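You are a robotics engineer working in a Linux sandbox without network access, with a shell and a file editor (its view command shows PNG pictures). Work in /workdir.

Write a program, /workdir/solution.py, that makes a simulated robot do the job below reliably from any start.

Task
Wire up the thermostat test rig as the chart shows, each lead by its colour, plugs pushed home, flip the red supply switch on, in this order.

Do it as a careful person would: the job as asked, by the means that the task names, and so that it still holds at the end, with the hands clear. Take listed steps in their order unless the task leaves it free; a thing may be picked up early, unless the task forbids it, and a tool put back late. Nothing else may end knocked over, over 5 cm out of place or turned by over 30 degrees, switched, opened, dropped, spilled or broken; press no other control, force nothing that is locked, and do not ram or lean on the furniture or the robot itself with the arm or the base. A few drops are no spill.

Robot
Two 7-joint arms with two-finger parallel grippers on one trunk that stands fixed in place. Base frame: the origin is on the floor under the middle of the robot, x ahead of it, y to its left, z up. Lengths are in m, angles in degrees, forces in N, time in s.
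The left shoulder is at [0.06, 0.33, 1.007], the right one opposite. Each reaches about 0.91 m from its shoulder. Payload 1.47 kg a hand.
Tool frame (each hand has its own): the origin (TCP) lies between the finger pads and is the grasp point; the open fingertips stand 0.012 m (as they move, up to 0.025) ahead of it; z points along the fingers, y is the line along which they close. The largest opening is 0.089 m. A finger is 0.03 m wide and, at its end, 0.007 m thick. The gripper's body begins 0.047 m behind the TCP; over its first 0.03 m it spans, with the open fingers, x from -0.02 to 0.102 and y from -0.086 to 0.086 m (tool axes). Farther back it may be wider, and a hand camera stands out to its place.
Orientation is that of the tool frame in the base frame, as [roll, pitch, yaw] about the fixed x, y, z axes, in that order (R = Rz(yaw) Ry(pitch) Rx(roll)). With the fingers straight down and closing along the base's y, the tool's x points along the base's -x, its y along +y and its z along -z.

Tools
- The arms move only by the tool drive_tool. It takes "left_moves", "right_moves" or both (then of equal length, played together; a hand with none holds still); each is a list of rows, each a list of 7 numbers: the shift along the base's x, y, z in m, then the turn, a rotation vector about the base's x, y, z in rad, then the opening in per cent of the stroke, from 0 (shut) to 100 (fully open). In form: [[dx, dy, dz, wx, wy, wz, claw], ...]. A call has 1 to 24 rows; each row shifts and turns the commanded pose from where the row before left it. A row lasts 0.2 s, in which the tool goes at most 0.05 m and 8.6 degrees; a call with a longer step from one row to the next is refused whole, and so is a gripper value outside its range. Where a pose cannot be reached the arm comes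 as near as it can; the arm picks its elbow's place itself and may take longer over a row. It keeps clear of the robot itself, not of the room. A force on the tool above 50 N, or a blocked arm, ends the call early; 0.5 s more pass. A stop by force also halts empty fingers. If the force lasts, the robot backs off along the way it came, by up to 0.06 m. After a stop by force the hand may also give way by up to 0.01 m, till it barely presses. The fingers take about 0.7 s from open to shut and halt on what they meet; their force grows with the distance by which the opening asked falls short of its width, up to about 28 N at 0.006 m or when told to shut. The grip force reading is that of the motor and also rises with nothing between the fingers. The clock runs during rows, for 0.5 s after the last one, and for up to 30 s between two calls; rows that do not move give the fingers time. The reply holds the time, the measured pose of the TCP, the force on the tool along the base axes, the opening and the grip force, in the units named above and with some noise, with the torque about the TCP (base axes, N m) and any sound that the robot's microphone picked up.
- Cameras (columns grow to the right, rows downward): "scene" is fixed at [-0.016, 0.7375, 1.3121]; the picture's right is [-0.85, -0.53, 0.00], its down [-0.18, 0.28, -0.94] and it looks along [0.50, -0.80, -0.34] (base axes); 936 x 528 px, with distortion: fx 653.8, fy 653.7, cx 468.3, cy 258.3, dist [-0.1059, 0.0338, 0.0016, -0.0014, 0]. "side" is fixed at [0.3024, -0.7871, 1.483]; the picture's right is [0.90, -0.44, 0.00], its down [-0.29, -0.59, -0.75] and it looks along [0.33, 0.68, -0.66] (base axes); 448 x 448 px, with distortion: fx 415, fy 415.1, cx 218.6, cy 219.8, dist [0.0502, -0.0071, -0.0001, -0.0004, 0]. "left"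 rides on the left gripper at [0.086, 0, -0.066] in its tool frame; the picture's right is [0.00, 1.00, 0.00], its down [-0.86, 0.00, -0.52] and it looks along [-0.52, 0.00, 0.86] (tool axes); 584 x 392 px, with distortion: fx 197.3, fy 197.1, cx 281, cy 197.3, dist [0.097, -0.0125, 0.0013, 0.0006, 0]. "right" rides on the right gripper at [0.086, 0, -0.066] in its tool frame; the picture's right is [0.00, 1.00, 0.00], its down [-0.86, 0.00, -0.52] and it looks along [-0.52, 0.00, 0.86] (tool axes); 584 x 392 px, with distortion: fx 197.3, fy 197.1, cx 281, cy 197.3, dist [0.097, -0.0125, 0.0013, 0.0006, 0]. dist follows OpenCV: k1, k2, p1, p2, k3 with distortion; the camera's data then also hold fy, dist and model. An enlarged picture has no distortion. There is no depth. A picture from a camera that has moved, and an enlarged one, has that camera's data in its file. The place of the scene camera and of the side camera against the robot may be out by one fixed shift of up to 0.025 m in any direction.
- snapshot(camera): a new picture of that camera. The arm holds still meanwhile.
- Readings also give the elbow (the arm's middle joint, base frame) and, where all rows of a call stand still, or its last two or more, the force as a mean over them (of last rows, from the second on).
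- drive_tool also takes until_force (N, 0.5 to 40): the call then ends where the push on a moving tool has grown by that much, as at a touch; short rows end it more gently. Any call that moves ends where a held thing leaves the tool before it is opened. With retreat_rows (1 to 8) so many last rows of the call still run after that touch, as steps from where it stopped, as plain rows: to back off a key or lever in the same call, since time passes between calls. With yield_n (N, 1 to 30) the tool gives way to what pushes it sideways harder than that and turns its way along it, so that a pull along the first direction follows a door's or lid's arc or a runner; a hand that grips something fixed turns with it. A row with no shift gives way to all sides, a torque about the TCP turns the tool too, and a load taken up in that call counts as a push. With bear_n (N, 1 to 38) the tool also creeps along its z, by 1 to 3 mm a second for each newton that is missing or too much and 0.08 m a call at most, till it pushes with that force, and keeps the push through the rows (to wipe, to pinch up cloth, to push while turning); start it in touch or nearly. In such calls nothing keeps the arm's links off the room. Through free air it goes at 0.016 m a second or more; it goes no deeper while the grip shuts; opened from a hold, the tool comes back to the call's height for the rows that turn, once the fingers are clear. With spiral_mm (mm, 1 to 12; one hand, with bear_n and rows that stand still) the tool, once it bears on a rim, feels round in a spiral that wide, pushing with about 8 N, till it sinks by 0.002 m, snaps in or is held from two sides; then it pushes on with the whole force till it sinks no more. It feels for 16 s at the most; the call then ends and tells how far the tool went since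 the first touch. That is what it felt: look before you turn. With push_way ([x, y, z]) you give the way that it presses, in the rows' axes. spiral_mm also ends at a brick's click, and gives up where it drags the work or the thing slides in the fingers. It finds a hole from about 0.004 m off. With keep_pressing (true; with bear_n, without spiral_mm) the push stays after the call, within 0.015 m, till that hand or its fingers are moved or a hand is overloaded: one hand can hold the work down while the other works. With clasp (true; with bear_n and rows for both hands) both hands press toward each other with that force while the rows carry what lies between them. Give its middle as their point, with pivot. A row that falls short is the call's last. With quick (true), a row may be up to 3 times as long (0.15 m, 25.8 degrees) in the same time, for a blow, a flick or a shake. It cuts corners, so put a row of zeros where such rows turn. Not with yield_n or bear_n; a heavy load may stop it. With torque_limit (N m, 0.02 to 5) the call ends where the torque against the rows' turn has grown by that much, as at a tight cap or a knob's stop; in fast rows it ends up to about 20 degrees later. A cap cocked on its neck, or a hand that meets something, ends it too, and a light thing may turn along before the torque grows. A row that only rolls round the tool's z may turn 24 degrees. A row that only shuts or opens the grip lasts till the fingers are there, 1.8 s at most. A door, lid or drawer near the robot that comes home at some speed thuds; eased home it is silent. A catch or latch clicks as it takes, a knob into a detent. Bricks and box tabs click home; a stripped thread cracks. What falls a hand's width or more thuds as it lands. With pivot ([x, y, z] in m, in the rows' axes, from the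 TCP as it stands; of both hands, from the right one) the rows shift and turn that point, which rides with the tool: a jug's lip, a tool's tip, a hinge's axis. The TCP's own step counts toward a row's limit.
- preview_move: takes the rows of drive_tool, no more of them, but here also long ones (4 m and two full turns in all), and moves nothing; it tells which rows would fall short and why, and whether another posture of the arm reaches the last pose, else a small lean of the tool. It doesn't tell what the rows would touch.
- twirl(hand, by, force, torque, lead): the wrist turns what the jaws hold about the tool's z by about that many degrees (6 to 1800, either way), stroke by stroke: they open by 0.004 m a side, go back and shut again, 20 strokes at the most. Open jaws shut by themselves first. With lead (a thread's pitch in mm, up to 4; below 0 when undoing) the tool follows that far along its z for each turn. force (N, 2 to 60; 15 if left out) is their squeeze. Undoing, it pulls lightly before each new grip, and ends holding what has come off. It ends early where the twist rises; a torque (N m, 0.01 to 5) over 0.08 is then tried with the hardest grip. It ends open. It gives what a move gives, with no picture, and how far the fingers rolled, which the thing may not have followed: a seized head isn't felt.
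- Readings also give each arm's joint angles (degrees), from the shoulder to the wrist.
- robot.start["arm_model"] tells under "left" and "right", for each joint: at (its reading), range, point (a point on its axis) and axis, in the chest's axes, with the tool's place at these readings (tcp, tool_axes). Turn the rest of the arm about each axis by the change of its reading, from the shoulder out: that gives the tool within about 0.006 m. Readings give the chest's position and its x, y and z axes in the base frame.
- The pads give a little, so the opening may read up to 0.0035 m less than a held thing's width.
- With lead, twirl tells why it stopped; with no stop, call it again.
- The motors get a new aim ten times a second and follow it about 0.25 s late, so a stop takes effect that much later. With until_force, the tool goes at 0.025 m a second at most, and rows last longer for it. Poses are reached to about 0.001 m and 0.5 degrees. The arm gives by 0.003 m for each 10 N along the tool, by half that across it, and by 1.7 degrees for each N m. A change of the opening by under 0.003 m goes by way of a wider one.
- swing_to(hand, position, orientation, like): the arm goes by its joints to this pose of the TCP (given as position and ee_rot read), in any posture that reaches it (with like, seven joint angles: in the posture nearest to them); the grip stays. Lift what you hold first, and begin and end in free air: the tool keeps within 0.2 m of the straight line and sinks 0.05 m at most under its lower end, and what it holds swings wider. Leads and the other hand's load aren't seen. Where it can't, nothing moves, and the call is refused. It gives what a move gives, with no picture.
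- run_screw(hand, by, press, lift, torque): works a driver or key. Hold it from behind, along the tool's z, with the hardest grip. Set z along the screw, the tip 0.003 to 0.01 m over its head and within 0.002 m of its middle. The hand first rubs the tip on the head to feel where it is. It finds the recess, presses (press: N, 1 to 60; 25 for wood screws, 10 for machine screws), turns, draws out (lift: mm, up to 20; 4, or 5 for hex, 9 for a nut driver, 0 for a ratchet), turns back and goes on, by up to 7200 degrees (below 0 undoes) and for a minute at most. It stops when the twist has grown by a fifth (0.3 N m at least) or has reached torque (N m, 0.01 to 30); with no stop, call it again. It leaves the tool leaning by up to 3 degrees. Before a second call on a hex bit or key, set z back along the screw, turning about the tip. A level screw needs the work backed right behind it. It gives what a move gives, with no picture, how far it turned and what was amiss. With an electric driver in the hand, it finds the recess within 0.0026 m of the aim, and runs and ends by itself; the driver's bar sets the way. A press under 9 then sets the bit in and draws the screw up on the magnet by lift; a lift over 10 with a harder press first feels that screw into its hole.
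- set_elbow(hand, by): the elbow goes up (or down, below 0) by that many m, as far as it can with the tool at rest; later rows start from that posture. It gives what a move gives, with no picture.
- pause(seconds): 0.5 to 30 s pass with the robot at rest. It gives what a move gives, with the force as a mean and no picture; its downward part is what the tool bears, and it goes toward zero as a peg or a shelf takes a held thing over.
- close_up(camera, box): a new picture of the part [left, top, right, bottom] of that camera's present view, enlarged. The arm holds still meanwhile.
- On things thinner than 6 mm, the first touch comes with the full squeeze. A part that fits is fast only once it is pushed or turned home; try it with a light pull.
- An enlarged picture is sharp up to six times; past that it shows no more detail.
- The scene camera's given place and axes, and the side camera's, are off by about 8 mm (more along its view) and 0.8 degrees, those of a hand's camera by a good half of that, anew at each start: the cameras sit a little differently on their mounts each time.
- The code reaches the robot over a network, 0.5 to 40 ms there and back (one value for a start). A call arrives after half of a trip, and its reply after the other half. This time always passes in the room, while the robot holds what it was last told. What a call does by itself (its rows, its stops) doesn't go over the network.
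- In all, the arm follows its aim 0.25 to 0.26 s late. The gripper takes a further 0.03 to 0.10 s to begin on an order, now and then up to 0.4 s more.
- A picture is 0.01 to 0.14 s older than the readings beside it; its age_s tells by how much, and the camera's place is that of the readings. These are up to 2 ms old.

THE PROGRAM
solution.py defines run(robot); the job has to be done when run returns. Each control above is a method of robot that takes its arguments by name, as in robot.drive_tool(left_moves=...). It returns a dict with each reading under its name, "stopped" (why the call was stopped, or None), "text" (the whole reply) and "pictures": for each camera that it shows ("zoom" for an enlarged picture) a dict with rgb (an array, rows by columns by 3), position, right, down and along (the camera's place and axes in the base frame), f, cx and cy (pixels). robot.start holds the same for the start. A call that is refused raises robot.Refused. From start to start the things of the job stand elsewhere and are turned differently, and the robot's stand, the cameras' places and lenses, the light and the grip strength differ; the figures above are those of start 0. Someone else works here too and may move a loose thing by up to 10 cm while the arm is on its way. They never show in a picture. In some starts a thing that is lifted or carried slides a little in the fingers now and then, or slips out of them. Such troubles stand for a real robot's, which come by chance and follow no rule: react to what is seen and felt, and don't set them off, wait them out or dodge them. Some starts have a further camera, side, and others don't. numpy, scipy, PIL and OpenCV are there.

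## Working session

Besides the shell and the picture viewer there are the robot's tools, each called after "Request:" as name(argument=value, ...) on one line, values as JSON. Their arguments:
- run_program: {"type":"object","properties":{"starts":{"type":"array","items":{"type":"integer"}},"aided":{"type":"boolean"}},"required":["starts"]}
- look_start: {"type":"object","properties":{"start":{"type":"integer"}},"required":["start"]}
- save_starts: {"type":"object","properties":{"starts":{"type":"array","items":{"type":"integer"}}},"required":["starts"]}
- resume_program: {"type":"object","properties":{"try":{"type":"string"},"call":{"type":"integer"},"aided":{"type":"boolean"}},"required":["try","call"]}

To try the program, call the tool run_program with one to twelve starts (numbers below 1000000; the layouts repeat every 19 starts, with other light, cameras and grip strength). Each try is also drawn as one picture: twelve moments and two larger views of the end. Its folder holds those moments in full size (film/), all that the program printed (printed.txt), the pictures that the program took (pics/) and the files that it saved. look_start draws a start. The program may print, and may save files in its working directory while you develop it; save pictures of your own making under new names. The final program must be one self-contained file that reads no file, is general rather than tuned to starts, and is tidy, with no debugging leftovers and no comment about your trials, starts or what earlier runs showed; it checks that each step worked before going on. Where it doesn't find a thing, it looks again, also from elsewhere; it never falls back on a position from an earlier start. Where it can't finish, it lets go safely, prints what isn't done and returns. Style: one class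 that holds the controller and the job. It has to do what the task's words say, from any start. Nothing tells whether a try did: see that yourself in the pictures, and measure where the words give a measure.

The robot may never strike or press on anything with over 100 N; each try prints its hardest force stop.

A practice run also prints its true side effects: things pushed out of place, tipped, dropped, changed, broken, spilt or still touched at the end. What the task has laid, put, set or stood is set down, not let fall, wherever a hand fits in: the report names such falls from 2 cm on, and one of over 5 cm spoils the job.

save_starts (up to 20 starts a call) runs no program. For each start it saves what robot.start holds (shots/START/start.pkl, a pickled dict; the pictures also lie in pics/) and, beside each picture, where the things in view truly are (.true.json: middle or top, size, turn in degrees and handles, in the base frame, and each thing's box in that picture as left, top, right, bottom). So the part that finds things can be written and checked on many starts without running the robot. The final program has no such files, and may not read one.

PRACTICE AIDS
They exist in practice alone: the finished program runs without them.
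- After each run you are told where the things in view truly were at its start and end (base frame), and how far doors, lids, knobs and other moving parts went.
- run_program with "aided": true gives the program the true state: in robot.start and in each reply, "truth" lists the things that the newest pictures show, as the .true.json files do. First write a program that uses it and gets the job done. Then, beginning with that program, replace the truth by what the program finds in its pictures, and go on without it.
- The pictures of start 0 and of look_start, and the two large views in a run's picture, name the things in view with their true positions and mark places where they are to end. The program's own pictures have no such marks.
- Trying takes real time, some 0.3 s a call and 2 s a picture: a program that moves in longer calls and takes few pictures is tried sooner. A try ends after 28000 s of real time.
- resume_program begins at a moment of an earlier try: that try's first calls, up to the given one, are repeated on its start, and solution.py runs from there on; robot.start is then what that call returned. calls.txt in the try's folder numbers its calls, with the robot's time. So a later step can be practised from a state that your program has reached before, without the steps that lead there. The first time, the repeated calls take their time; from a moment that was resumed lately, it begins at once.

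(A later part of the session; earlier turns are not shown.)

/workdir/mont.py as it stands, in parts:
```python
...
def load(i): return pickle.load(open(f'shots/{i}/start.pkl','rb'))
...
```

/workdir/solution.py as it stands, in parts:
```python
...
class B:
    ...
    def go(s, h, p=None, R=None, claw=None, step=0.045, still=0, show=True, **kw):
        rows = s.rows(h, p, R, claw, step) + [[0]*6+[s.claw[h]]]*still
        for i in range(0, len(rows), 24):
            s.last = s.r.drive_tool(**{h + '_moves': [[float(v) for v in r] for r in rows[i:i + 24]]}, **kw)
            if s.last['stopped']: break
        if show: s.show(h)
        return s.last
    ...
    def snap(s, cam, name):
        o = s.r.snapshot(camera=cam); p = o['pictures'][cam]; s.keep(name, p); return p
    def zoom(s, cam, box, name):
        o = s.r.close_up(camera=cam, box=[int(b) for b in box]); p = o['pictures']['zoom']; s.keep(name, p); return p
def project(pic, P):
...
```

View /workdir/view/a.png

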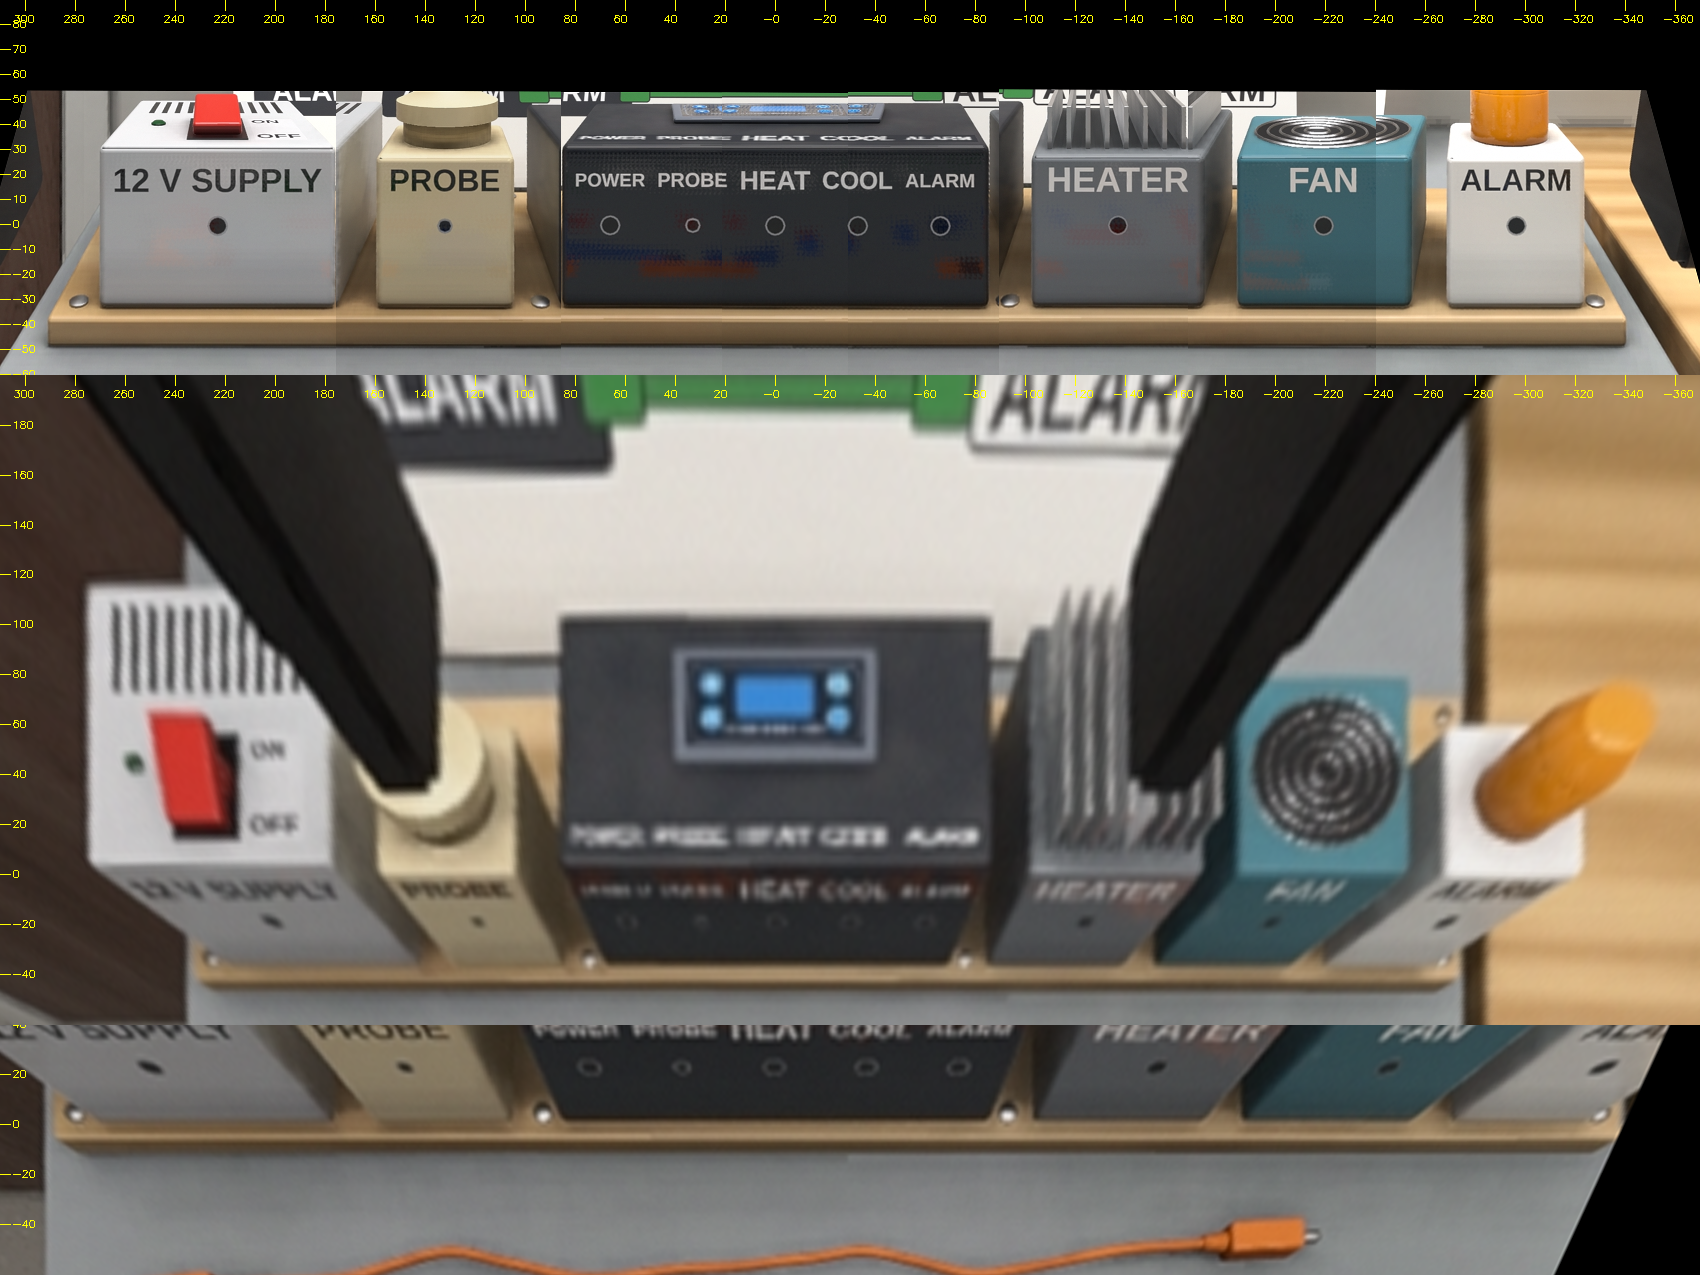

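```bash
cd /workdir; cat > t1.py <<'E'
from base import *
for h in ('left','right'):
  for i in range(12):
    o=''
    for k in 'wz':
        p=pickle.load(open(f'runs/003_start1/{h}_{k}{i}.pkl','rb')); s=p['state']
        R=Rot.from_euler('xyz',s[h+'_ee_rot'],degrees=True).as_matrix()
        A=R.T@np.c_[p['right'],p['down'],p['along']]
        o+=str(np.round(R.T@(p['position']-s[h+'_position'])*1e3,2))+str(np.round(Rot.from_matrix(A).as_euler('xyz',degrees=True),2))
    print(h,o)
for i in range(6):
    s=pickle.load(open(f'shots/{i}/start.pkl','rb'))
    for h in ('left','right'):
        p=s['pictures'][h];R=Rot.from_euler('xyz',s[h+'_ee_rot'],degrees=True).as_matrix()
        A=R.T@np.c_[p['right'],p['down'],p['along']]
        print(i,h,str(np.round(R.T@(p['position']-s[h+'_position'])*1e3,2))+str(np.round(Rot.from_matrix(A).as_euler('xyz',degrees=True),2)), np.round(np.array(s[h+'_position'])-s['arm_model'][h]['tcp']-s['chest position'],4))
E
python3 t1.py
```

```text
left [ 86.91  -0.4  -66.71][-3.106e+01  3.000e-02  9.004e+01][ 86.97  -0.5  -66.84][-3.108e+01  1.000e-02  9.005e+01]
left [ 87.13  -0.13 -66.6 ][-3.103e+01  1.000e-02  8.998e+01][ 87.13  -0.13 -66.6 ][-3.103e+01  2.000e-02  8.998e+01]
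left [ 87.13   0.71 -66.62][-3.110e+01  8.000e-02  9.004e+01][ 87.05   0.65 -66.59][-3.110e+01  8.000e-02  9.005e+01]
left [ 87.1   -0.69 -66.7 ][-3.108e+01  6.000e-02  9.004e+01][ 87.04  -0.78 -66.78][-3.108e+01  5.000e-02  9.005e+01]
left [ 87.16   0.38 -66.75][-31.15   0.12  90.04][ 87.23   0.31 -66.76][-31.15   0.12  90.05]
left [ 8.711e+01  4.000e-02 -6.704e+01][-31.12   0.1   90.  ][ 8.714e+01  1.000e-02 -6.695e+01][-31.1    0.12  90.  ]
left [ 87.34  -0.66 -66.94][-3.109e+01  6.000e-02  9.002e+01][ 87.25  -0.65 -66.9 ][-3.109e+01  6.000e-02  9.002e+01]
left [ 87.38  -0.37 -66.93][-3.105e+01  4.000e-02  9.000e+01][ 87.28  -0.37 -66.91][-3.104e+01  5.000e-02  8.999e+01]
left [ 8.721e+01 -8.000e-02 -6.681e+01][-3.109e+01  1.000e-02  9.006e+01][ 87.22  -0.18 -66.82][-3.109e+01  1.000e-02  9.007e+01]
left [ 87.05  -0.19 -66.67][-31.05   0.11  90.05][ 8.727e+01 -8.000e-02 -6.662e+01][-31.05   0.11  90.05]
left [ 87.24  -0.38 -67.07][-3.105e+01  1.000e-02  8.999e+01][ 87.21  -0.27 -67.16][-3.105e+01  1.000e-02  8.999e+01]
left [ 8.731e+01 -3.000e-02 -6.677e+01][-3.109e+01  6.000e-02  9.001e+01][ 8.751e+01  7.000e-02 -6.642e+01][-31.07   0.1   90.03]
right [ 86.31  -1.39 -65.51][-3.109e+01  5.000e-02  9.005e+01][ 86.16  -1.49 -65.34][-3.110e+01  8.000e-02  9.009e+01]
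right [ 86.19  -1.26 -65.53][-3.106e+01  5.000e-02  9.004e+01][ 86.21  -1.26 -65.63][-3.106e+01  5.000e-02  9.005e+01]
right [ 85.88  -0.8  -65.1 ][-3.105e+01 -5.000e-02  9.005e+01][ 85.74  -0.83 -65.05][-3.105e+01 -6.000e-02  9.004e+01]
right [ 86.72  -1.48 -65.48][-31.14   0.1   89.96][ 86.65  -1.29 -65.45][-31.14   0.12  89.96]
right [ 85.5   -0.56 -65.44][-3.105e+01 -5.000e-02  9.003e+01][ 85.5   -0.56 -65.44][-3.105e+01 -4.000e-02  9.002e+01]
right [ 86.51  -0.99 -64.89][-3.112e+01  4.000e-02  9.002e+01][ 86.51  -0.99 -64.89][-3.112e+01  4.000e-02  9.003e+01]
right [ 86.33  -1.13 -66.03][-3.104e+01  1.000e-02  9.005e+01][ 86.44  -1.04 -66.04][-3.104e+01  1.000e-02  9.005e+01]
right [ 86.33  -1.19 -65.42][-3.101e+01  9.000e-02  9.003e+01][ 86.35  -1.19 -65.32][-3.098e+01  7.000e-02  9.002e+01]
right [ 86.25  -1.16 -65.71][-31.07   0.    90.06][ 86.11  -1.14 -65.88][-3.109e+01  3.000e-02  9.007e+01]
right [ 86.51  -1.08 -65.42][-31.1    0.    90.05][ 86.6   -1.1  -65.45][-31.09  -0.    90.04]
right [ 86.45  -1.39 -65.51][-3.107e+01  5.000e-02  9.005e+01][ 86.45  -1.39 -65.51][-3.106e+01  5.000e-02  9.004e+01]
right [ 86.47  -1.39 -65.72][-3.107e+01 -3.000e-02  9.004e+01][ 86.47  -1.29 -65.82][-3.107e+01 -4.000e-02  9.004e+01]
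0 left [ 86.3   0.8 -66.4][-3.115e+01 -1.000e-02  8.994e+01] [-0.0003  0.0002 -0.0001]
0 right [ 87.7   0.  -65.2][-3.116e+01 -1.000e-02  8.995e+01] [-0.0001  0.0002  0.    ]
1 left [ 87.4  -0.2 -66.7][-3.108e+01  5.000e-02  8.999e+01] [-0.0002 -0.0002 -0.0003]
1 right [ 86.2  -1.3 -65.5][-3.110e+01  5.000e-02  9.001e+01] [-0.0002 -0.0002 -0.0003]
2 left [ 86.7   0.8 -66.7][-31.13  -0.    90.08] [-0.0003  0.0002  0.0001]
2 right [ 87.5  -0.3 -65.5][-3.114e+01 -4.000e-02  9.008e+01] [-0.0002 -0.0001  0.0002]
3 left [ 87.4   0.4 -66.7][-31.16   0.    89.98] [0.0002 0.0002 0.    ]
3 right [ 87.4  -1.1 -65.4][-3.119e+01  2.000e-02  8.997e+01] [ 0.0001  0.0002 -0.0001]
4 left [ 87.2   0.2 -66.2][-3.122e+01 -8.000e-02  8.993e+01] [-0.0002  0.0001 -0.0001]
4 right [ 86.5  -1.1 -65.8][-3.121e+01 -7.000e-02  8.992e+01] [-0.0002  0.0002 -0.0002]
5 left [ 86.9   0.7 -66.6][-3.114e+01 -4.000e-02  8.996e+01] [0.0001 0.0003 0.    ]
5 right [ 87.2  -0.6 -65.6][-3.113e+01 -4.000e-02  8.996e+01] [-0.0001  0.0003  0.    ]
```

```bash
cd /workdir; cat > core.py <<'E'
"""Wire the thermostat test rig as its chart shows, then switch the supply on.

All places are in the rig's frame: the origin is the mouth of the thermostat's HEAT socket, x points
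into the rig, y to the left along the row of sockets and z up. A tool pose is (x, y, z, yaw, pitch,
lean): yaw is the heading of the hand (not wrapped, so it also tells how the wrist is wound), pitch
tips the fingers toward that heading and lean tips them to its left. Lengths are in m, angles in
degrees.
"""
from itertools import product
from types import SimpleNamespace as Record

import cv2
import numpy as np
from scipy.ndimage import gaussian_filter1d
from scipy.optimize import least_squares, minimize
from scipy.spatial.transform import Rotation

# The rig.
SOCKET_Y = {"12 V SUPPLY": 0.223, "PROBE": 0.132, "thermostat POWER": 0.066, "thermostat PROBE": 0.033,
            "thermostat HEAT": 0.0, "thermostat COOL": -0.033, "thermostat ALARM": -0.066,
            "HEATER": -0.137, "FAN": -0.220, "ALARM": -0.297}
CHART_ROWS = [("12 V SUPPLY", "thermostat POWER"), ("PROBE", "thermostat PROBE"), ("thermostat HEAT", "HEATER"),
              ("thermostat COOL", "FAN"), ("thermostat ALARM", "ALARM")]
# From the middle outward, so that finished loops do not come to lie on plugs that still wait.
ORDER = ["HEATER", "thermostat HEAT", "thermostat COOL", "thermostat ALARM", "PROBE", "thermostat PROBE",
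         "12 V SUPPLY", "thermostat POWER", "FAN", "ALARM"]
TABLE_Z = -0.046
ROCKER = np.array([0.030, 0.223, 0.036])
SOLIDS = np.array([  # x, y and z ranges: board, supply, probe and cap, thermostat, heater, fan, alarm and beacon
    [-0.007, 0.125, -0.335, 0.287, -0.046, -0.034], [0, 0.105, 0.176, 0.270, -0.034, 0.032],
    [0, 0.055, 0.105, 0.159, -0.034, 0.027], [0.004, 0.050, 0.109, 0.155, 0.027, 0.056],
    [0, 0.100, -0.085, 0.085, -0.034, 0.031], [0, 0.085, -0.171, -0.103, -0.034, 0.047],
    [0, 0.075, -0.255, -0.185, -0.034, 0.030], [0, 0.055, -0.324, -0.269, -0.034, 0.027],
    [0.010, 0.044, -0.313, -0.280, 0.027, 0.070]])
PATCHES = [  # x, y and z ranges with their colour, by which the rig is told from its surroundings
    ((0.010, 0.060), (0.250, 0.262), (0.032, 0.032), (215, 213, 213)),
    ((0.022, 0.038), (0.220, 0.226), (0.042, 0.042), (215, 55, 45)),
    ((0, 0), (0.190, 0.256), (-0.022, -0.008), (150, 148, 148)),
    ((0.018, 0.036), (0.123, 0.141), (0.052, 0.052), (215, 205, 165)),
    ((0, 0), (0.115, 0.149), (-0.022, -0.008), (165, 148, 108)),
    ((0.028, 0.088), (0.052, 0.075), (0.030, 0.030), (68, 68, 72)),
    ((0.028, 0.088), (-0.075, -0.052), (0.030, 0.030), (68, 68, 72)),
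    ((0.062, 0.068), (-0.009, 0.009), (0.034, 0.034), (60, 140, 225)),
    ((0, 0), (-0.072, 0.072), (-0.022, -0.008), (40, 42, 44)),
    ((0, 0), (-0.160, -0.114), (-0.022, -0.008), (85, 85, 88)),
    ((0, 0), (-0.244, -0.196), (-0.022, -0.008), (40, 80, 88)),
    ((0, 0), (-0.314, -0.280), (-0.022, -0.008), (175, 170, 168)),
    ((0.020, 0.028), (-0.301, -0.293), (0.045, 0.058), (205, 125, 30)),
    ((-0.006, -0.006), (-0.320, 0.270), (-0.038, -0.036), (170, 130, 80)),
    ((-0.024, -0.018), (-0.320, 0.270), (-0.046, -0.046), (150, 153, 155))]

# The leads: hue and saturation of each colour, and the plugs' shape.
INKS = {"red": (1.0, 0.95), "orange": (26.0, 0.80), "green": (122.0, 0.50), "blue": (221.0, 0.75)}
COLOURS = [*INKS, "white"]
BODY = np.array([0.015, 0.006, 0.006])  # half sizes
ROUNDING = 0.0015
LYING_Z = TABLE_Z + BODY[2]

# The hands.
HANDS = {"left": 1, "right": -1}
DOWN = np.diag([-1.0, 1.0, -1.0])
LENS = np.array([0.0868, 0.0, -0.066])
STROKE = 0.0889
TIP = 0.025
FINGER = 0.015  # half width
CARRY_Z = 0.007

# The map of the table, 1 mm to the pixel.
MAP_X = np.arange(-0.330, -0.004, 0.001)
MAP_Y = np.arange(-0.420, 0.380, 0.001)


def turn(yaw, pitch=0.0, lean=0.0):
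    """Axes of a thing with that heading, nose raised by pitch and rolled by lean."""
    return Rotation.from_euler("ZXY", [yaw, lean, -pitch], degrees=True).as_matrix()


def tool_axes(pose):
    return turn(*pose[3:]) @ DOWN


def wrap(angle):
    return (angle + 180.0) % 360.0 - 180.0


def unit(vectors):
    return vectors / np.linalg.norm(vectors, axis=-1, keepdims=True)


def grid(xs, ys, zs):
    return np.stack(np.meshgrid(xs, ys, zs, indexing="ij"), axis=-1).squeeze()


def project(view, points):
    """Pixels at which a view shows the points."""
    local = (points - view.eye) @ view.axes
    depth = np.maximum(local[..., 2], 1e-3)
    x, y = local[..., 0] / depth, local[..., 1] / depth
    k1, k2, p1, p2, k3 = view.dist
    r2 = np.minimum(x * x + y * y, 5.0)
    gain = 1 + r2 * (k1 + r2 * (k2 + r2 * k3))
    u = x * gain + 2 * p1 * x * y + p2 * (r2 + 2 * x * x)
    v = y * gain + p1 * (r2 + 2 * y * y) + 2 * p2 * x * y
    return np.stack([u, v], axis=-1) * view.focal + view.middle


def sample(view, image, points):
    """Values of an image of that view at a two-dimensional array of points; NaN outside it."""
    pixels = project(view, points).astype(np.float32)
    return cv2.remap(image, pixels, None, cv2.INTER_LINEAR, borderValue=(np.nan,) * 4)


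def hue_and_saturation(rgb):
    red, green, blue = np.moveaxis(rgb, -1, 0)
    a, b = red - (green + blue) / 2, (green - blue) * 0.866
    return np.degrees(np.arctan2(b, a)), np.hypot(a, b) / (rgb.mean(axis=-1) * 1.5 + 12)


def likeness(rgb, colour):
    """How much each pixel looks like a lead of that colour: 0 to 1, or for white its neutral brightness."""
    hue, saturation = hue_and_saturation(rgb)
    if colour == "white":
        return rgb.mean(axis=-1) * np.clip(1.3 - saturation / 0.25, 0, 1)
    own_hue, own_saturation = INKS[colour]
    width = 12.0 if colour in ("red", "orange") else 25.0
    near = np.clip(1.5 - np.abs(wrap(hue - own_hue)) / width, 0, 1)
    return (near * np.clip((saturation / own_saturation - 0.2) / 0.6, 0, 1)).astype(np.float32)


class RigWirer:
    """Drives both arms through the job."""

    def __init__(self, robot):
        self.robot = robot
        self.state = dict(robot.start)
        self.rig = {hand: np.zeros(4) for hand in HANDS}  # x, y, z and yaw in the base frame, as each hand sees it
        self.mount = {hand: np.zeros(6) for hand in HANDS}  # shift and turn of each camera on its hand
        self.tint = {hand: np.ones(3, np.float32) for hand in HANDS}
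        self.yaw = {hand: 0.0 for hand in HANDS}
        self.gap = {hand: STROKE for hand in HANDS}
        self.wiring = {}  # colour -> its two sockets, the left one first
        self.filled = {}  # socket -> colour
        self.setbacks = {socket: 0 for socket in SOCKET_Y}
        self.switched_on = False

    # ---------------------------------------------------------------- moving

    def note(self, text):
        print(f"[{self.state['time']:6.1f} s] {text}")

    def call(self, control, **arguments):
        reply = getattr(self.robot, control)(**arguments)
        self.state.update(reply)
        return reply

    def pose(self, hand):
        back = turn(self.rig[hand][3]).T
        place = back @ (np.array(self.state[f"{hand}_position"]) - self.rig[hand][:3])
        axes = back @ Rotation.from_euler("xyz", self.state[f"{hand}_ee_rot"], degrees=True).as_matrix()
        yaw, lean, dip = Rotation.from_matrix(axes @ DOWN).as_euler("ZXY", degrees=True)
        return np.array([*place, self.yaw[hand] + wrap(yaw - self.yaw[hand]), -dip, lean])

    def width(self, hand):
        return self.state[f"{hand}_grip_width"]

    def trace(self, start, waypoints, step, swing):
        """Poses from start through the waypoints, at most step and swing apart."""
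        poses = [start]
        for goal in waypoints:
            change = np.asarray(goal, float) - poses[-1]
            angle = np.hypot(change[3], change[4]) + abs(change[5])
            count = int(max(1, np.ceil(np.linalg.norm(change[:3]) / step), np.ceil(angle / swing)))
            poses += list(poses[-1] + np.outer(np.arange(1, count + 1) / count, change))
        return poses

    def rows(self, hand, poses):
        base = turn(self.rig[hand][3])
        claw = float(np.clip(100 * self.gap[hand] / STROKE, 0, 100))
        return [[*(base @ (b[:3] - a[:3])).tolist(),
                 *(base @ Rotation.from_matrix(tool_axes(b) @ tool_axes(a).T).as_rotvec()).tolist(), claw]
                for a, b in zip(poses, poses[1:])]

    def drive(self, paths, step=0.045, swing=8.0, rest=0, **options):
        """Takes hands through their waypoints together. Returns why they stopped early, if they did."""
        traces = {hand: self.trace(self.pose(hand), path, step, swing) for hand, path in paths.items()}
        count = max(map(len, traces.values())) + rest
        traces = {hand: poses + poses[-1:] * (count - len(poses)) for hand, poses in traces.items()}
        for first in range(0, count - 1, 24):
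            parts = {hand: poses[first:first + 25] for hand, poses in traces.items()}
            moves = {f"{hand}_moves": self.rows(hand, part) for hand, part in parts.items()}
            reply = self.call("drive_tool", **moves, **options)
            for hand, part in parts.items():
                self.yaw[hand] = (part[0][3] + part[-1][3]) / 2
                self.yaw[hand] = self.pose(hand)[3]
            if reply["stopped"]:
                return reply["stopped"]
        return None

    def move(self, hand, *waypoints, **options):
        return self.drive({hand: waypoints}, **options)

    def shifted(self, hand, x=0.0, y=0.0, z=0.0):
        return self.pose(hand) + [x, y, z, 0, 0, 0]

    def is_at(self, hand, goal, within=0.005, angle=3.0):
        error = self.pose(hand) - goal
        return np.linalg.norm(error[:3]) < within and np.abs(error[3:]).max() < angle

    def settle(self, hand, goal):
        """Corrects what is left of the arm's error at a goal."""
        for _ in range(3):
            if self.is_at(hand, goal, 0.0007, 0.7):
                break
            self.move(hand, goal)

    def set_gap(self, hand, gap):
        self.gap[hand] = gap
        self.move(hand, self.pose(hand), rest=2)

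    def reaches(self, hand, waypoints):
        poses = self.trace(self.pose(hand), waypoints, 0.5, 60.0)
        try:
            reply = self.robot.preview_move(**{f"{hand}_moves": self.rows(hand, poses)})
        except self.robot.Refused:
            return False
        return "fall short" not in reply["text"]

    def parking(self, hand):
        """A pose beside the hand's own shoulder, out of the other hand's way."""
        side, rig = HANDS[hand], self.rig[hand]
        place = turn(rig[3]).T @ (np.array([0.38, 0.36 * side, rig[2] + 0.20]) - rig[:3])
        return np.array([*place, 35.0 * side - rig[3], 0.0, 0.0])

    def park(self):
        self.drive({hand: [self.parking(hand)] for hand in HANDS})

    def hand_points(self, gap):
        """Points on the outside of a hand, in its tool frame."""
        half = gap / 2
        points = [(x, half + 0.007, z) for x in (-FINGER, FINGER) for z in (TIP, 0.01, -0.005)]
        for t, x in product(np.linspace(0, 1, 14), (-0.009, 0.009)):
            points.append((x, half + 0.0145 + 0.0375 * t, 0.018 - 0.065 * t))
            points.append((x, half + 0.052 - half * t, -0.047 - 0.030 * t))
        points += [(x * wide, y, z) for x in (-1, 0, 1) for y in (0, 0.025, 0.052)
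                   for wide, z in ((0.021, -0.047), (0.030, -0.080), (0.038, -0.115))]
        points += [(x, y, z) for x in (0.070, 0.086, 0.103) for y in (0, 0.015) for z in (-0.049, -0.083)]
        points += [(-0.063, y, -0.080) for y in (0, 0.019)]
        points = np.array(points)
        return np.vstack([points, points * [1, -1, 1]])

    def clearance(self, pose, gap):
        """Distance of the hand from the rig and from the plugs that are in."""
        plugs = [[-0.055, 0, SOCKET_Y[s] - 0.006, SOCKET_Y[s] + 0.006, -0.006, 0.006] for s in self.filled]
        solids = np.vstack([SOLIDS, *plugs])
        points = (pose[:3] + self.hand_points(gap) @ tool_axes(pose).T)[:, None]
        outside = np.maximum(np.maximum(solids[:, ::2] - points, points - solids[:, 1::2]), 0)
        return np.linalg.norm(outside, axis=-1).min()

    # ---------------------------------------------------------------- looking

    def place_view(self, view, mount, rig):
        """Sets a view's eye and axes in the rig's frame for the given mount and rig."""
        back = turn(rig[3]).T
        view.eye = back @ (view.nominal_eye + view.nominal_axes @ mount[:3] - rig[:3])
        view.axes = back @ view.nominal_axes @ Rotation.from_rotvec(mount[3:]).as_matrix()
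        return view

    def make_view(self, hand, picture):
        tool = Rotation.from_euler("xyz", self.state[f"{hand}_ee_rot"], degrees=True).as_matrix()
        dist = picture.get("dist")
        view = Record(hand=hand, rgb=picture["rgb"].astype(np.float32) / self.tint[hand],
                      nominal_eye=self.state[f"{hand}_position"] + tool @ LENS,
                      nominal_axes=np.column_stack([picture[key] for key in ("right", "down", "along")]),
                      focal=np.array([picture["f"], picture.get("fy", picture["f"])]),
                      middle=np.array([picture["cx"], picture["cy"]]), dist=np.zeros(5) if dist is None else dist)
        return self.place_view(view, self.mount[hand], self.rig[hand])

    def look(self, hand, at=None, span=None):
        """A picture by a hand's camera: all of it, or span pixels wide about a point."""
        if at is None:
            return self.make_view(hand, self.call("snapshot", camera=hand)["pictures"][hand])
        first = self.robot.start["pictures"][hand]
        lens, pose = self.make_view(hand, first), self.pose(hand)
        first_tool = Rotation.from_euler("xyz", self.robot.start[f"{hand}_ee_rot"], degrees=True).as_matrix()
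        lens.nominal_axes = turn(self.rig[hand][3]) @ tool_axes(pose) @ first_tool.T @ lens.nominal_axes
        middle = project(self.place_view(lens, self.mount[hand], self.rig[hand]), np.asarray(at, float))
        size = np.array(first["rgb"].shape[1::-1], float)
        half = size * span / size[0] / 2
        middle = np.clip(middle, half, size - half)
        box = [int(round(edge)) for edge in (*(middle - half), *(middle + half))]
        return self.make_view(hand, self.call("close_up", camera=hand, box=box)["pictures"]["zoom"])

    def eye_pose(self, eye, yaw=0.0, pitch=0.0, lean=0.0):
        """The tool pose that puts the hand's camera at a point."""
        return np.array([*(eye - turn(yaw, pitch, lean) @ DOWN @ LENS), yaw, pitch, lean])

    def aimed_pose(self, point, distance, yaw=0.0, pitch=0.0, lean=0.0):
        """The tool pose whose camera has a point in its middle, clear of the fingers."""
        along = turn(yaw, pitch, lean) @ DOWN @ [-0.517, 0.0, 0.856]
        return self.eye_pose(point - distance * along, yaw, pitch, lean)

    # ---------------------------------------------------------------- finding the rig

    def match_rig(self, views):
        """The rig's place (x, y, z, yaw) whose patches of colour best fit the views, and how well."""
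        points = np.array([p for *ranges, _ in PATCHES for p in (
            np.array(ranges)[:, 0] + np.ptp(ranges, axis=1) * [[0, 0, 0], [1, 0.33, 1], [0, 0.67, 0.5], [1, 1, 0]])])

        def features(rgb):
            log = np.log(rgb + 15)
            mean = log.mean(axis=-1, keepdims=True)
            values = mean + 2.5 * (log - mean)
            values = values - values.mean(axis=-2, keepdims=True)
            values = values.reshape(*values.shape[:-2], -1)
            return values / (np.linalg.norm(values, axis=-1, keepdims=True) + 1.0)

        wanted = features(np.repeat([patch[3] for patch in PATCHES], 4, axis=0).astype(np.float32))
        images = [cv2.GaussianBlur(view.rgb, (0, 0), 1.2) for view in views]

        def fit(places, yaw):
            spots = (places[:, None] + points @ turn(yaw).T).astype(np.float32)
            return np.mean([features(np.nan_to_num(sample(view, image, spots), nan=120.0)) @ wanted
                            for view, image in zip(views, images)], axis=0)

        found = []
        for z, yaw in product((0.755, 0.785, 0.815), range(-20, 21, 4)):
            places = grid(np.arange(0.48, 0.84, 0.01), np.arange(-0.36, 0.24, 0.012), [z]).reshape(-1, 3)
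            scores = fit(places, yaw)
            found.append((scores.max(), [*places[scores.argmax()], yaw]))
        polished = [minimize(lambda p: -fit(p[None, :3], p[3])[0], guess, method="Nelder-Mead", options={
            "initial_simplex": np.vstack([guess, guess + np.diag([0.008, 0.008, 0.008, 2])]), "xatol": 3e-4})
            for _, guess in sorted(found, reverse=True)[:4]]
        best = min(polished, key=lambda result: result.fun)
        return best.x, -best.fun

    def find_rig(self):
        for x, y in ((0.42, 0.0), (0.46, -0.12), (0.38, 0.10)):
            self.drive({hand: [[x, y - 0.04 + 0.15 * side, 1.06, 0, 14, 0]] for hand, side in HANDS.items()})
            views = [self.look(hand) for hand in HANDS]
            place, score = self.match_rig(views)
            self.note(f"rig {np.round(place, 4)} score {score:.2f}")
            if score > 0.6:
                self.rig = {hand: place.copy() for hand in HANDS}
                return
        raise RuntimeError("the rig was not found")

    def find_rings(self, view, sockets, within):
        """Where the view shows the mouths of these sockets, as points on the rig's face."""
        step = 0.00025
        span = np.arange(-within - 0.005, within + 0.005, step)
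        inner = np.abs(span) <= within
        bright = np.log(view.rgb.mean(axis=-1) + 15)
        spokes = np.array([[0, np.cos(a), np.sin(a)] for a in np.radians(np.arange(0, 360, 15))])
        scores = {}
        for socket in sockets:
            radius = 0.0022 if "PROBE" in socket else 0.0032
            spots = grid([0], SOCKET_Y[socket] + span[inner], span[inner])
            contrast = [sample(view, bright, spots + spoke * (radius + 0.0002))
                        - sample(view, bright, spots + spoke * (radius - 0.0009)) for spoke in spokes]
            if np.isfinite(contrast).all():
                scores[socket] = (np.sort(contrast, axis=0)[:16].mean(axis=0), spots, radius)
        if not scores:
            return {}
        slack = np.ones((17, 17), np.uint8)
        together = sum(cv2.dilate(np.minimum(score, 0.4), slack) for score, _, _ in scores.values())
        plateau = cv2.dilate((together > together.max() - 0.02).astype(np.uint8), slack)
        rings = {}
        for socket, (score, spots, radius) in scores.items():
            peak = np.unravel_index(np.argmax(score * plateau), score.shape)
            if score[peak] < 0.15:
                continue
            centre, radii = spots[peak], radius + np.linspace(-0.001, 0.0007, 35)
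            for _ in range(3):
                profiles = np.exp(sample(view, bright, centre + spokes[:, None] * radii[:, None]))
                rise = np.maximum(np.nan_to_num(np.gradient(profiles, axis=1)), 0) ** 2 + 1e-9
                edges = (rise * radii).sum(axis=1) / rise.sum(axis=1)
                centre = centre + 2 * (edges - edges.mean()) @ spokes / len(spokes)
            rings[socket] = centre
        return rings

    def calibrate(self, hand):
        """Fits the camera's mount and the rig's place to the sockets as seen from several sides."""
        side = HANDS[hand]
        target = np.array([0.0, 0.075 if hand == "left" else -0.04, 0.0])
        rough, sightings = self.rig[hand].copy(), []
        prior = np.array([0.006] * 3 + [0.008] * 3 + [0.02] * 3 + [3.0])

        def errors(values):
            misses = []
            for view, sockets, pixels in sightings:
                self.place_view(view, values[:6], rough + values[6:])
                misses.append((project(view, sockets) - pixels).ravel() / view.focal[0] / 0.0006)
            return np.concatenate(misses + [values / prior])

        stances = [(0.22, 5, 15, 0), (0.19, 45, 22, 0), (0.19, 0, 28, 0), (0.20, 5, 2, 0), (0.20, 25, 12, 20),
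                   (0.20, -15, 18, -15), (0.24, 20, 20, 0), (0.24, 0, 10, 0)]
        for distance, yaw, pitch, lean in stances:
            pose = self.aimed_pose(target, distance, side * yaw, pitch, side * lean)
            if not self.reaches(hand, [pose]):
                continue
            self.move(hand, pose, rest=1)
            view = self.look(hand, target, 300)
            rings = self.find_rings(view, SOCKET_Y, 0.007 if len(sightings) > 1 else 0.016)
            if len(rings) < 3:
                continue
            sightings.append((view, np.array([[0, SOCKET_Y[socket], 0] for socket in rings]),
                              project(view, np.array(list(rings.values())))))
            fit = least_squares(errors, np.r_[self.mount[hand], self.rig[hand] - rough], loss="soft_l1", x_scale=prior)
            self.mount[hand], self.rig[hand] = fit.x[:6], rough + fit.x[6:]
            self.note(f"{hand} {len(rings)} rings mount {np.round(fit.x[:3] * 1e3, 2)} {np.round(np.degrees(fit.x[3:6]), 2)}"
                      f" rig {np.round(self.rig[hand], 4)} rms {fit.fun.std():.2f}")
            if len(sightings) >= 6:
                break
        if len(sightings) < 3:
            raise RuntimeError(f"the {hand} camera did not find the sockets")

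    # ---------------------------------------------------------------- finding plugs

    def outline(self, plug, eye):
        """Points on a plug's silhouette and the ways outward from them, in the plug's own frame."""
        eye = plug.axes.T @ (eye - plug.centre)
        inner, points, ways = BODY - ROUNDING, [], []
        for along, first, second in product(range(3), (-1, 1), (-1, 1)):
            i, j = (along + 1) % 3, (along + 2) % 3
            if (first * eye[i] > inner[i]) == (second * eye[j] > inner[j]):
                continue
            edge = np.zeros((14 if along == 0 else 8, 3))
            edge[:, along] = np.linspace(-inner[along], inner[along], len(edge))
            edge[:, i], edge[:, j] = first * inner[i], second * inner[j]
            way = unit(np.cross(edge[0] - eye, np.eye(3)[along]))
            way *= np.sign(way[i] * first + way[j] * second)
            edge += ROUNDING * way
            tail = np.outer(np.linspace(-0.034, -0.015, 12), [1, 0, 0]) - eye
            apart = np.linalg.norm(np.cross(unit(edge - eye)[:, None], tail), axis=-1).min(axis=1)
            points += list(edge[apart > 0.0042])
            ways += [way] * int((apart > 0.0042).sum())
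        return np.array(points), np.array(ways)

    def fit_plug(self, guess, views, spread, ranges=(0.003, 0.002, 0.0012, 0.001)):
        """Moves a plug's model till its outline lies on its edges in the views.

        spread tells how far the guess may be out along and about its own axes. The result's support is
        the share of the outline that is borne out, in the view where that is least.
        """
        plug = Record(**vars(guess))
        spread = np.r_[spread[:3], np.radians(spread[3:])]
        images = []
        for view in views:
            image = likeness(view.rgb, guess.colour)
            if guess.colour == "white":
                inside = guess.centre + grid(np.linspace(-0.014, 0.014, 9), [-0.003, 0, 0.003], [0.004]) @ guess.axes.T
                image = image * (2.0 / (np.nanmax(sample(view, image, inside), initial=1.0)))
            images.append(image.astype(np.float32))
        for reach in ranges:
            offsets = np.arange(-reach, reach + 1e-6, 0.0001)
            slopes, misses, seen, origin = [], [], [], []
            for number, (view, image) in enumerate(zip(views, images)):
                points, ways = self.outline(plug, view.eye)
                lines = plug.centre + (points[:, None] + ways[:, None] * offsets[:, None]) @ plug.axes.T
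                blur = max(0.00025, 0.6 * np.linalg.norm(plug.centre - view.eye) / view.focal[0]) / 0.0001
                fall = -gaussian_filter1d(np.nan_to_num(sample(view, image, lines)), blur, order=1, mode="nearest")
                best = np.argmax(fall * (1 - 0.4 * (offsets / reach) ** 2), axis=1)
                slopes.append(np.hstack([ways, np.cross(points, ways)]))
                misses.append(offsets[best])
                seen.append(fall[np.arange(len(best)), best] * blur > 0.04)
                origin.append(np.full(len(best), number))
            slopes, misses, seen, origin = map(np.concatenate, (slopes, misses, seen, origin))
            strayed = np.r_[plug.axes.T @ (plug.centre - guess.centre),
                            Rotation.from_matrix(guess.axes.T @ plug.axes).as_rotvec()]
            change, weights = np.zeros(6), seen / 0.001 ** 2
            for _ in range(8):
                normal = slopes.T @ (slopes * weights[:, None]) + np.diag(spread ** -2.0)
                change = np.linalg.solve(normal, slopes.T @ (weights * misses) - strayed / spread ** 2)
                left = misses - slopes @ change
                weights = seen / 0.0005 ** 2 / (1 + (left / (reach / 4)) ** 2)
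            plug.centre = plug.centre + plug.axes @ change[:3]
            plug.axes = plug.axes @ Rotation.from_rotvec(change[3:]).as_matrix()
        borne = seen & (np.abs(left) < 0.0006)
        plug.support = min(borne[origin == number].mean() for number in range(len(views)))
        plug.heading = np.degrees(np.arctan2(plug.axes[1, 0], plug.axes[0, 0]))
        plug.rise = np.degrees(np.arcsin(plug.axes[2, 0]))
        return plug

    def map_leads(self, view):
        """For each colour, a map of where the view shows it over the table; and where the view has data."""
        rgb = sample(view, view.rgb, grid(MAP_X, MAP_Y, [LYING_Z]))
        valid = np.isfinite(rgb).all(axis=-1)
        rgb = np.nan_to_num(rgb)
        maps = {colour: likeness(rgb, colour) for colour in COLOURS}
        bright = np.where(valid, rgb.mean(axis=-1), np.median(rgb[valid]))
        table = cv2.medianBlur(np.clip(bright, 0, 255).astype(np.uint8), 45)
        excess = maps["white"] / np.maximum(table, 0.6 * np.median(table)) - 1
        full = max(0.12, np.percentile(excess[valid & (MAP_X < -0.03)[:, None]], 99.7))
        maps["white"] = np.clip((excess / full - 0.15) / 0.55, 0, 1).astype(np.float32)
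        return maps, valid

    def spot_plugs(self, maps, colour):
        """Places and headings on the maps that look like a plug of that colour, the likeliest first."""
        own = maps[colour]
        others = np.max([maps[other] for other in COLOURS if other != colour], axis=0)
        hopeful = np.maximum(own, 0.55 * others)
        crowd = cv2.blur(own, (9, 9))
        peaks = np.argwhere((crowd > 0.6) & (crowd >= cv2.dilate(crowd, np.ones((5, 5), np.uint8))))
        if not len(peaks):
            return []
        nearby = cv2.dilate(((crowd > 0.6)).astype(np.uint8), np.ones((9, 9), np.uint8))
        cells = np.argwhere(nearby[::2, ::2])[:, None] * 2.0

        def mean(image, axes, us, vs):
            spots = (cells + (grid(us, vs, [0]).reshape(-1, 3) @ axes.T)[:, :2])[..., ::-1].astype(np.float32)
            return cv2.remap(image, spots, None, cv2.INTER_LINEAR).mean(axis=1)

        cells = cells[np.argsort(-crowd[tuple(cells[:, 0].astype(int).T)])[:4000]]
        headings, scores = np.arange(-180, 180, 7.5), []
        for heading in headings:
            axes = turn(heading)
            scores.append(mean(hopeful, axes, np.linspace(-13, 13, 9), [-4.5, -2, 2, 4.5])
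                          - 0.7 * mean(own, axes, np.linspace(-15, 15, 7), [-12, -10, 10, 12])
                          - 0.5 * mean(own, axes, [20, 23, 27, 32], [-4, 0, 4])
                          - 0.3 * mean(own, axes, [-21, -24], [-7, 7])
                          + 0.4 * mean(hopeful, axes, [-19, -22, -25, -29], [-1, 1]))
        scores, found = np.array(scores), []
        while len(found) < 4 and scores.max() > 0.75:
            way, cell = np.unravel_index(scores.argmax(), scores.shape)
            row, column = cells[cell, 0].astype(int)
            found.append(Record(colour=colour, centre=np.array([MAP_X[row], MAP_Y[column], LYING_Z]),
                                axes=turn(headings[way]), score=scores.max()))
            scores[:, np.linalg.norm(cells[:, 0] - cells[cell, 0], axis=1) < 16] = 0
        return found

    def is_plugged(self, plug, view):
        """Whether what the view shows there is a plug that sits in a socket."""
        ray = plug.centre - view.eye
        lifted = view.eye + ray * view.eye[2] / -ray[2]
        return any(colour == plug.colour and lifted[0] > -0.045 and abs(lifted[1] - SOCKET_Y[socket]) < 0.012
                   for socket, colour in self.filled.items())

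    def survey(self, attempt=0):
        """Looks down on the table with both hands. Returns the loose plugs, each with what lies round it."""
        x, y, z = [(-0.22, 0.0, 0.245), (-0.17, 0.04, 0.22), (-0.27, -0.04, 0.27), (-0.19, -0.05, 0.20)][attempt % 4]
        eyes = {"left": np.array([x, y + 0.16, z]), "right": np.array([x, y - 0.20, z])}
        self.gap = {hand: STROKE for hand in HANDS}
        self.drive({hand: [self.eye_pose(eye, 8.0 * HANDS[hand])] for hand, eye in eyes.items()})
        plugs = []
        for hand, eye in eyes.items():
            view = self.look(hand, [x + 0.05, eye[1], LYING_Z], 360)
            table = sample(view, view.rgb, grid(MAP_X[90:300:5], eye[1] + np.linspace(-0.1, 0.1, 40), [TABLE_Z]))
            cast = np.nanmedian(table / table.mean(axis=-1, keepdims=True), axis=(0, 1))
            view.rgb /= cast
            self.tint[hand] = self.tint[hand] * cast
            maps, valid = self.map_leads(view)
            for colour in COLOURS:
                for guess in self.spot_plugs(maps, colour):
                    if self.is_plugged(guess, view):
                        continue
                    plug = self.fit_plug(guess, [view], [0.004, 0.004, 0.0007, 3, 2, 10])
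                    plug.view, plug.maps = view, maps
                    plug.merit = plug.score + plug.support - 1.5 * abs(plug.centre[1] - eye[1])
                    if plug.support > 0.3:
                        plugs.append(plug)
        chosen = []
        for plug in sorted(plugs, key=lambda plug: -plug.merit):
            mates = [other for other in chosen if other.colour == plug.colour]
            wanted = 2 - list(self.filled.values()).count(plug.colour)
            if len(mates) < wanted and all(np.linalg.norm(mate.centre - plug.centre) > 0.02 for mate in mates):
                chosen.append(plug)
        for plug in chosen:
            plug.clutter = self.clutter(plug, chosen)
        return chosen

    def clutter(self, plug, plugs):
        """Points, one to the square millimetre, on top of the other leads that lie near a plug."""
        spots = grid(MAP_X, MAP_Y, [TABLE_Z + 0.0046])
        near = np.linalg.norm(spots - plug.centre, axis=-1) < 0.09
        top = plug.centre + grid(np.linspace(-0.022, 0.015, 38), [-0.002, 0, 0.002], [0.008]) @ plug.axes.T
        ray = top - plug.view.eye
        top_on_map = plug.view.eye + ray * (LYING_Z - plug.view.eye[2]) / ray[..., 2:]
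        cells = ((top_on_map[..., 1::-1] - [MAP_Y[0], MAP_X[0]]) / 0.001).astype(np.float32)
        found = []
        for colour in COLOURS:
            if colour == plug.colour:
                continue
            points = spots[near & (plug.maps[colour] > 0.6) & (spots[..., 0] < -0.012)]
            covered = top[cv2.remap(plug.maps[colour], cells, None, cv2.INTER_LINEAR) > 0.6]
            if len(covered) > 4:
                apart = np.linalg.norm(points[:, None, :2] - covered[:, :2], axis=-1).min(axis=1)
                points[:, 2] += 0.012 * np.clip(1.5 - apart / 0.03, 0, 1)
            for other in plugs:
                if other.colour == colour:
                    inside = (np.abs((points - other.centre) @ other.axes)[:, :2] < BODY[:2] + 0.001).all(axis=1)
                    points[inside, 2] = TABLE_Z + 0.012
            found.append(points)
        return np.vstack(found)

    # ---------------------------------------------------------------- taking a plug

    def grasp_pose(self, plug, grip):
        """The tool pose at which the open fingers stand on either side of a plug."""
        pitch = np.radians(grip.pitch)
        frame = turn(plug.heading, 0.0, grip.lean)
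        pose = np.array([*plug.centre, plug.heading, grip.pitch, grip.lean])
        pose[:3] += frame[:, 0] * (BODY[0] - grip.nose - TIP * np.sin(pitch) - FINGER * np.cos(pitch))
        tips = grid([-FINGER, FINGER], [-grip.gap / 2 - 0.007, grip.gap / 2 + 0.007], [TIP]).reshape(-1, 3)
        lowest = (pose[:3] + tips @ tool_axes(pose).T)[:, 2].min()
        floor = max(TABLE_Z + grip.lift, plug.centre[2] - 0.009)
        pose[:3] += frame[:, 2] * (floor - lowest) / frame[2, 2]
        return pose

    def judge_grip(self, plug, grip):
        """Fills in a grip's pose, the share of the plug's side that it holds and what is in its way."""
        grip.pose = self.grasp_pose(plug, grip)
        axes = tool_axes(grip.pose)
        side = grid(np.linspace(-0.014, 0.014, 15), [0], np.linspace(-0.0055, 0.0055, 12)).reshape(-1, 3)
        side = (plug.centre + side @ turn(plug.heading, 0.0, grip.lean).T - grip.pose[:3]) @ axes
        grip.hold = np.mean((np.abs(side[:, 0]) < FINGER) & (side[:, 2] < TIP))
        x, y, z = np.abs(((plug.clutter - grip.pose[:3]) @ axes).T * [[1], [1], [0]]) + [[0], [0], [1]] * (
            (plug.clutter - grip.pose[:3]) @ axes[:, 2])
        level = (x < FINGER + 0.001) & (z < TIP + 0.0003)
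        pinched = level & (y < grip.gap / 2 + 0.002)
        trodden = level & ~pinched & (y < grip.gap / 2 + np.where(z < TIP - 0.006, 0.0155, 0.008))
        grip.hindrance = (3 * pinched.sum() + trodden.sum()) / 60.0
        grip.cost = (grip.hindrance + 6 * max(0.0, 0.6 - grip.hold) + 0.03 * abs(grip.lean)
                     + 0.02 * abs(grip.pitch - 11) + 40 * (0.023 - grip.gap))
        return grip

    def grips(self, plug):
        """The ways to take a plug by its body that keep the hand off the rig, the best first."""
        found = []
        for pitch, gap, lift in product((5, 11, 18, 26), (0.023, 0.018), (0.001, 0.0053)):
            for lean in sorted(range(-27, 28, 3), key=abs):
                grip = Record(pitch=pitch, gap=gap, lift=lift, lean=lean, nose=0.004)
                if self.clearance(self.grasp_pose(plug, grip), gap) > 0.003:
                    found.append(self.judge_grip(plug, grip))
                    break
        return sorted((grip for grip in found if grip.hold > 0.12), key=lambda grip: grip.cost)

    def in_hand(self, plug, pose):
        """A plug's centre and axes in the frame of the tool at that pose."""
        axes = tool_axes(pose)
        return Record(colour=plug.colour, centre=axes.T @ (plug.centre - pose[:3]), axes=axes.T @ plug.axes)

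    def at_pose(self, held, pose):
        axes = tool_axes(pose)
        return Record(colour=held.colour, centre=pose[:3] + axes @ held.centre, axes=axes @ held.axes)

    def holding_pose(self, held, centre, yaw):
        """The tool pose that holds a plug level with its centre at a point."""
        pitch = np.degrees(np.arctan2(held.axes[2, 0], -held.axes[0, 0]))
        return np.array([*(centre - turn(yaw, pitch) @ DOWN @ held.centre), yaw, pitch, 0.0])

    def pin(self, colour):
        return 0.014 if colour == "white" else 0.009

    def way_to_socket(self, held, grasp, socket):
        """Waypoints from a grasp to the pose that holds the plug's pin a little in front of a socket."""
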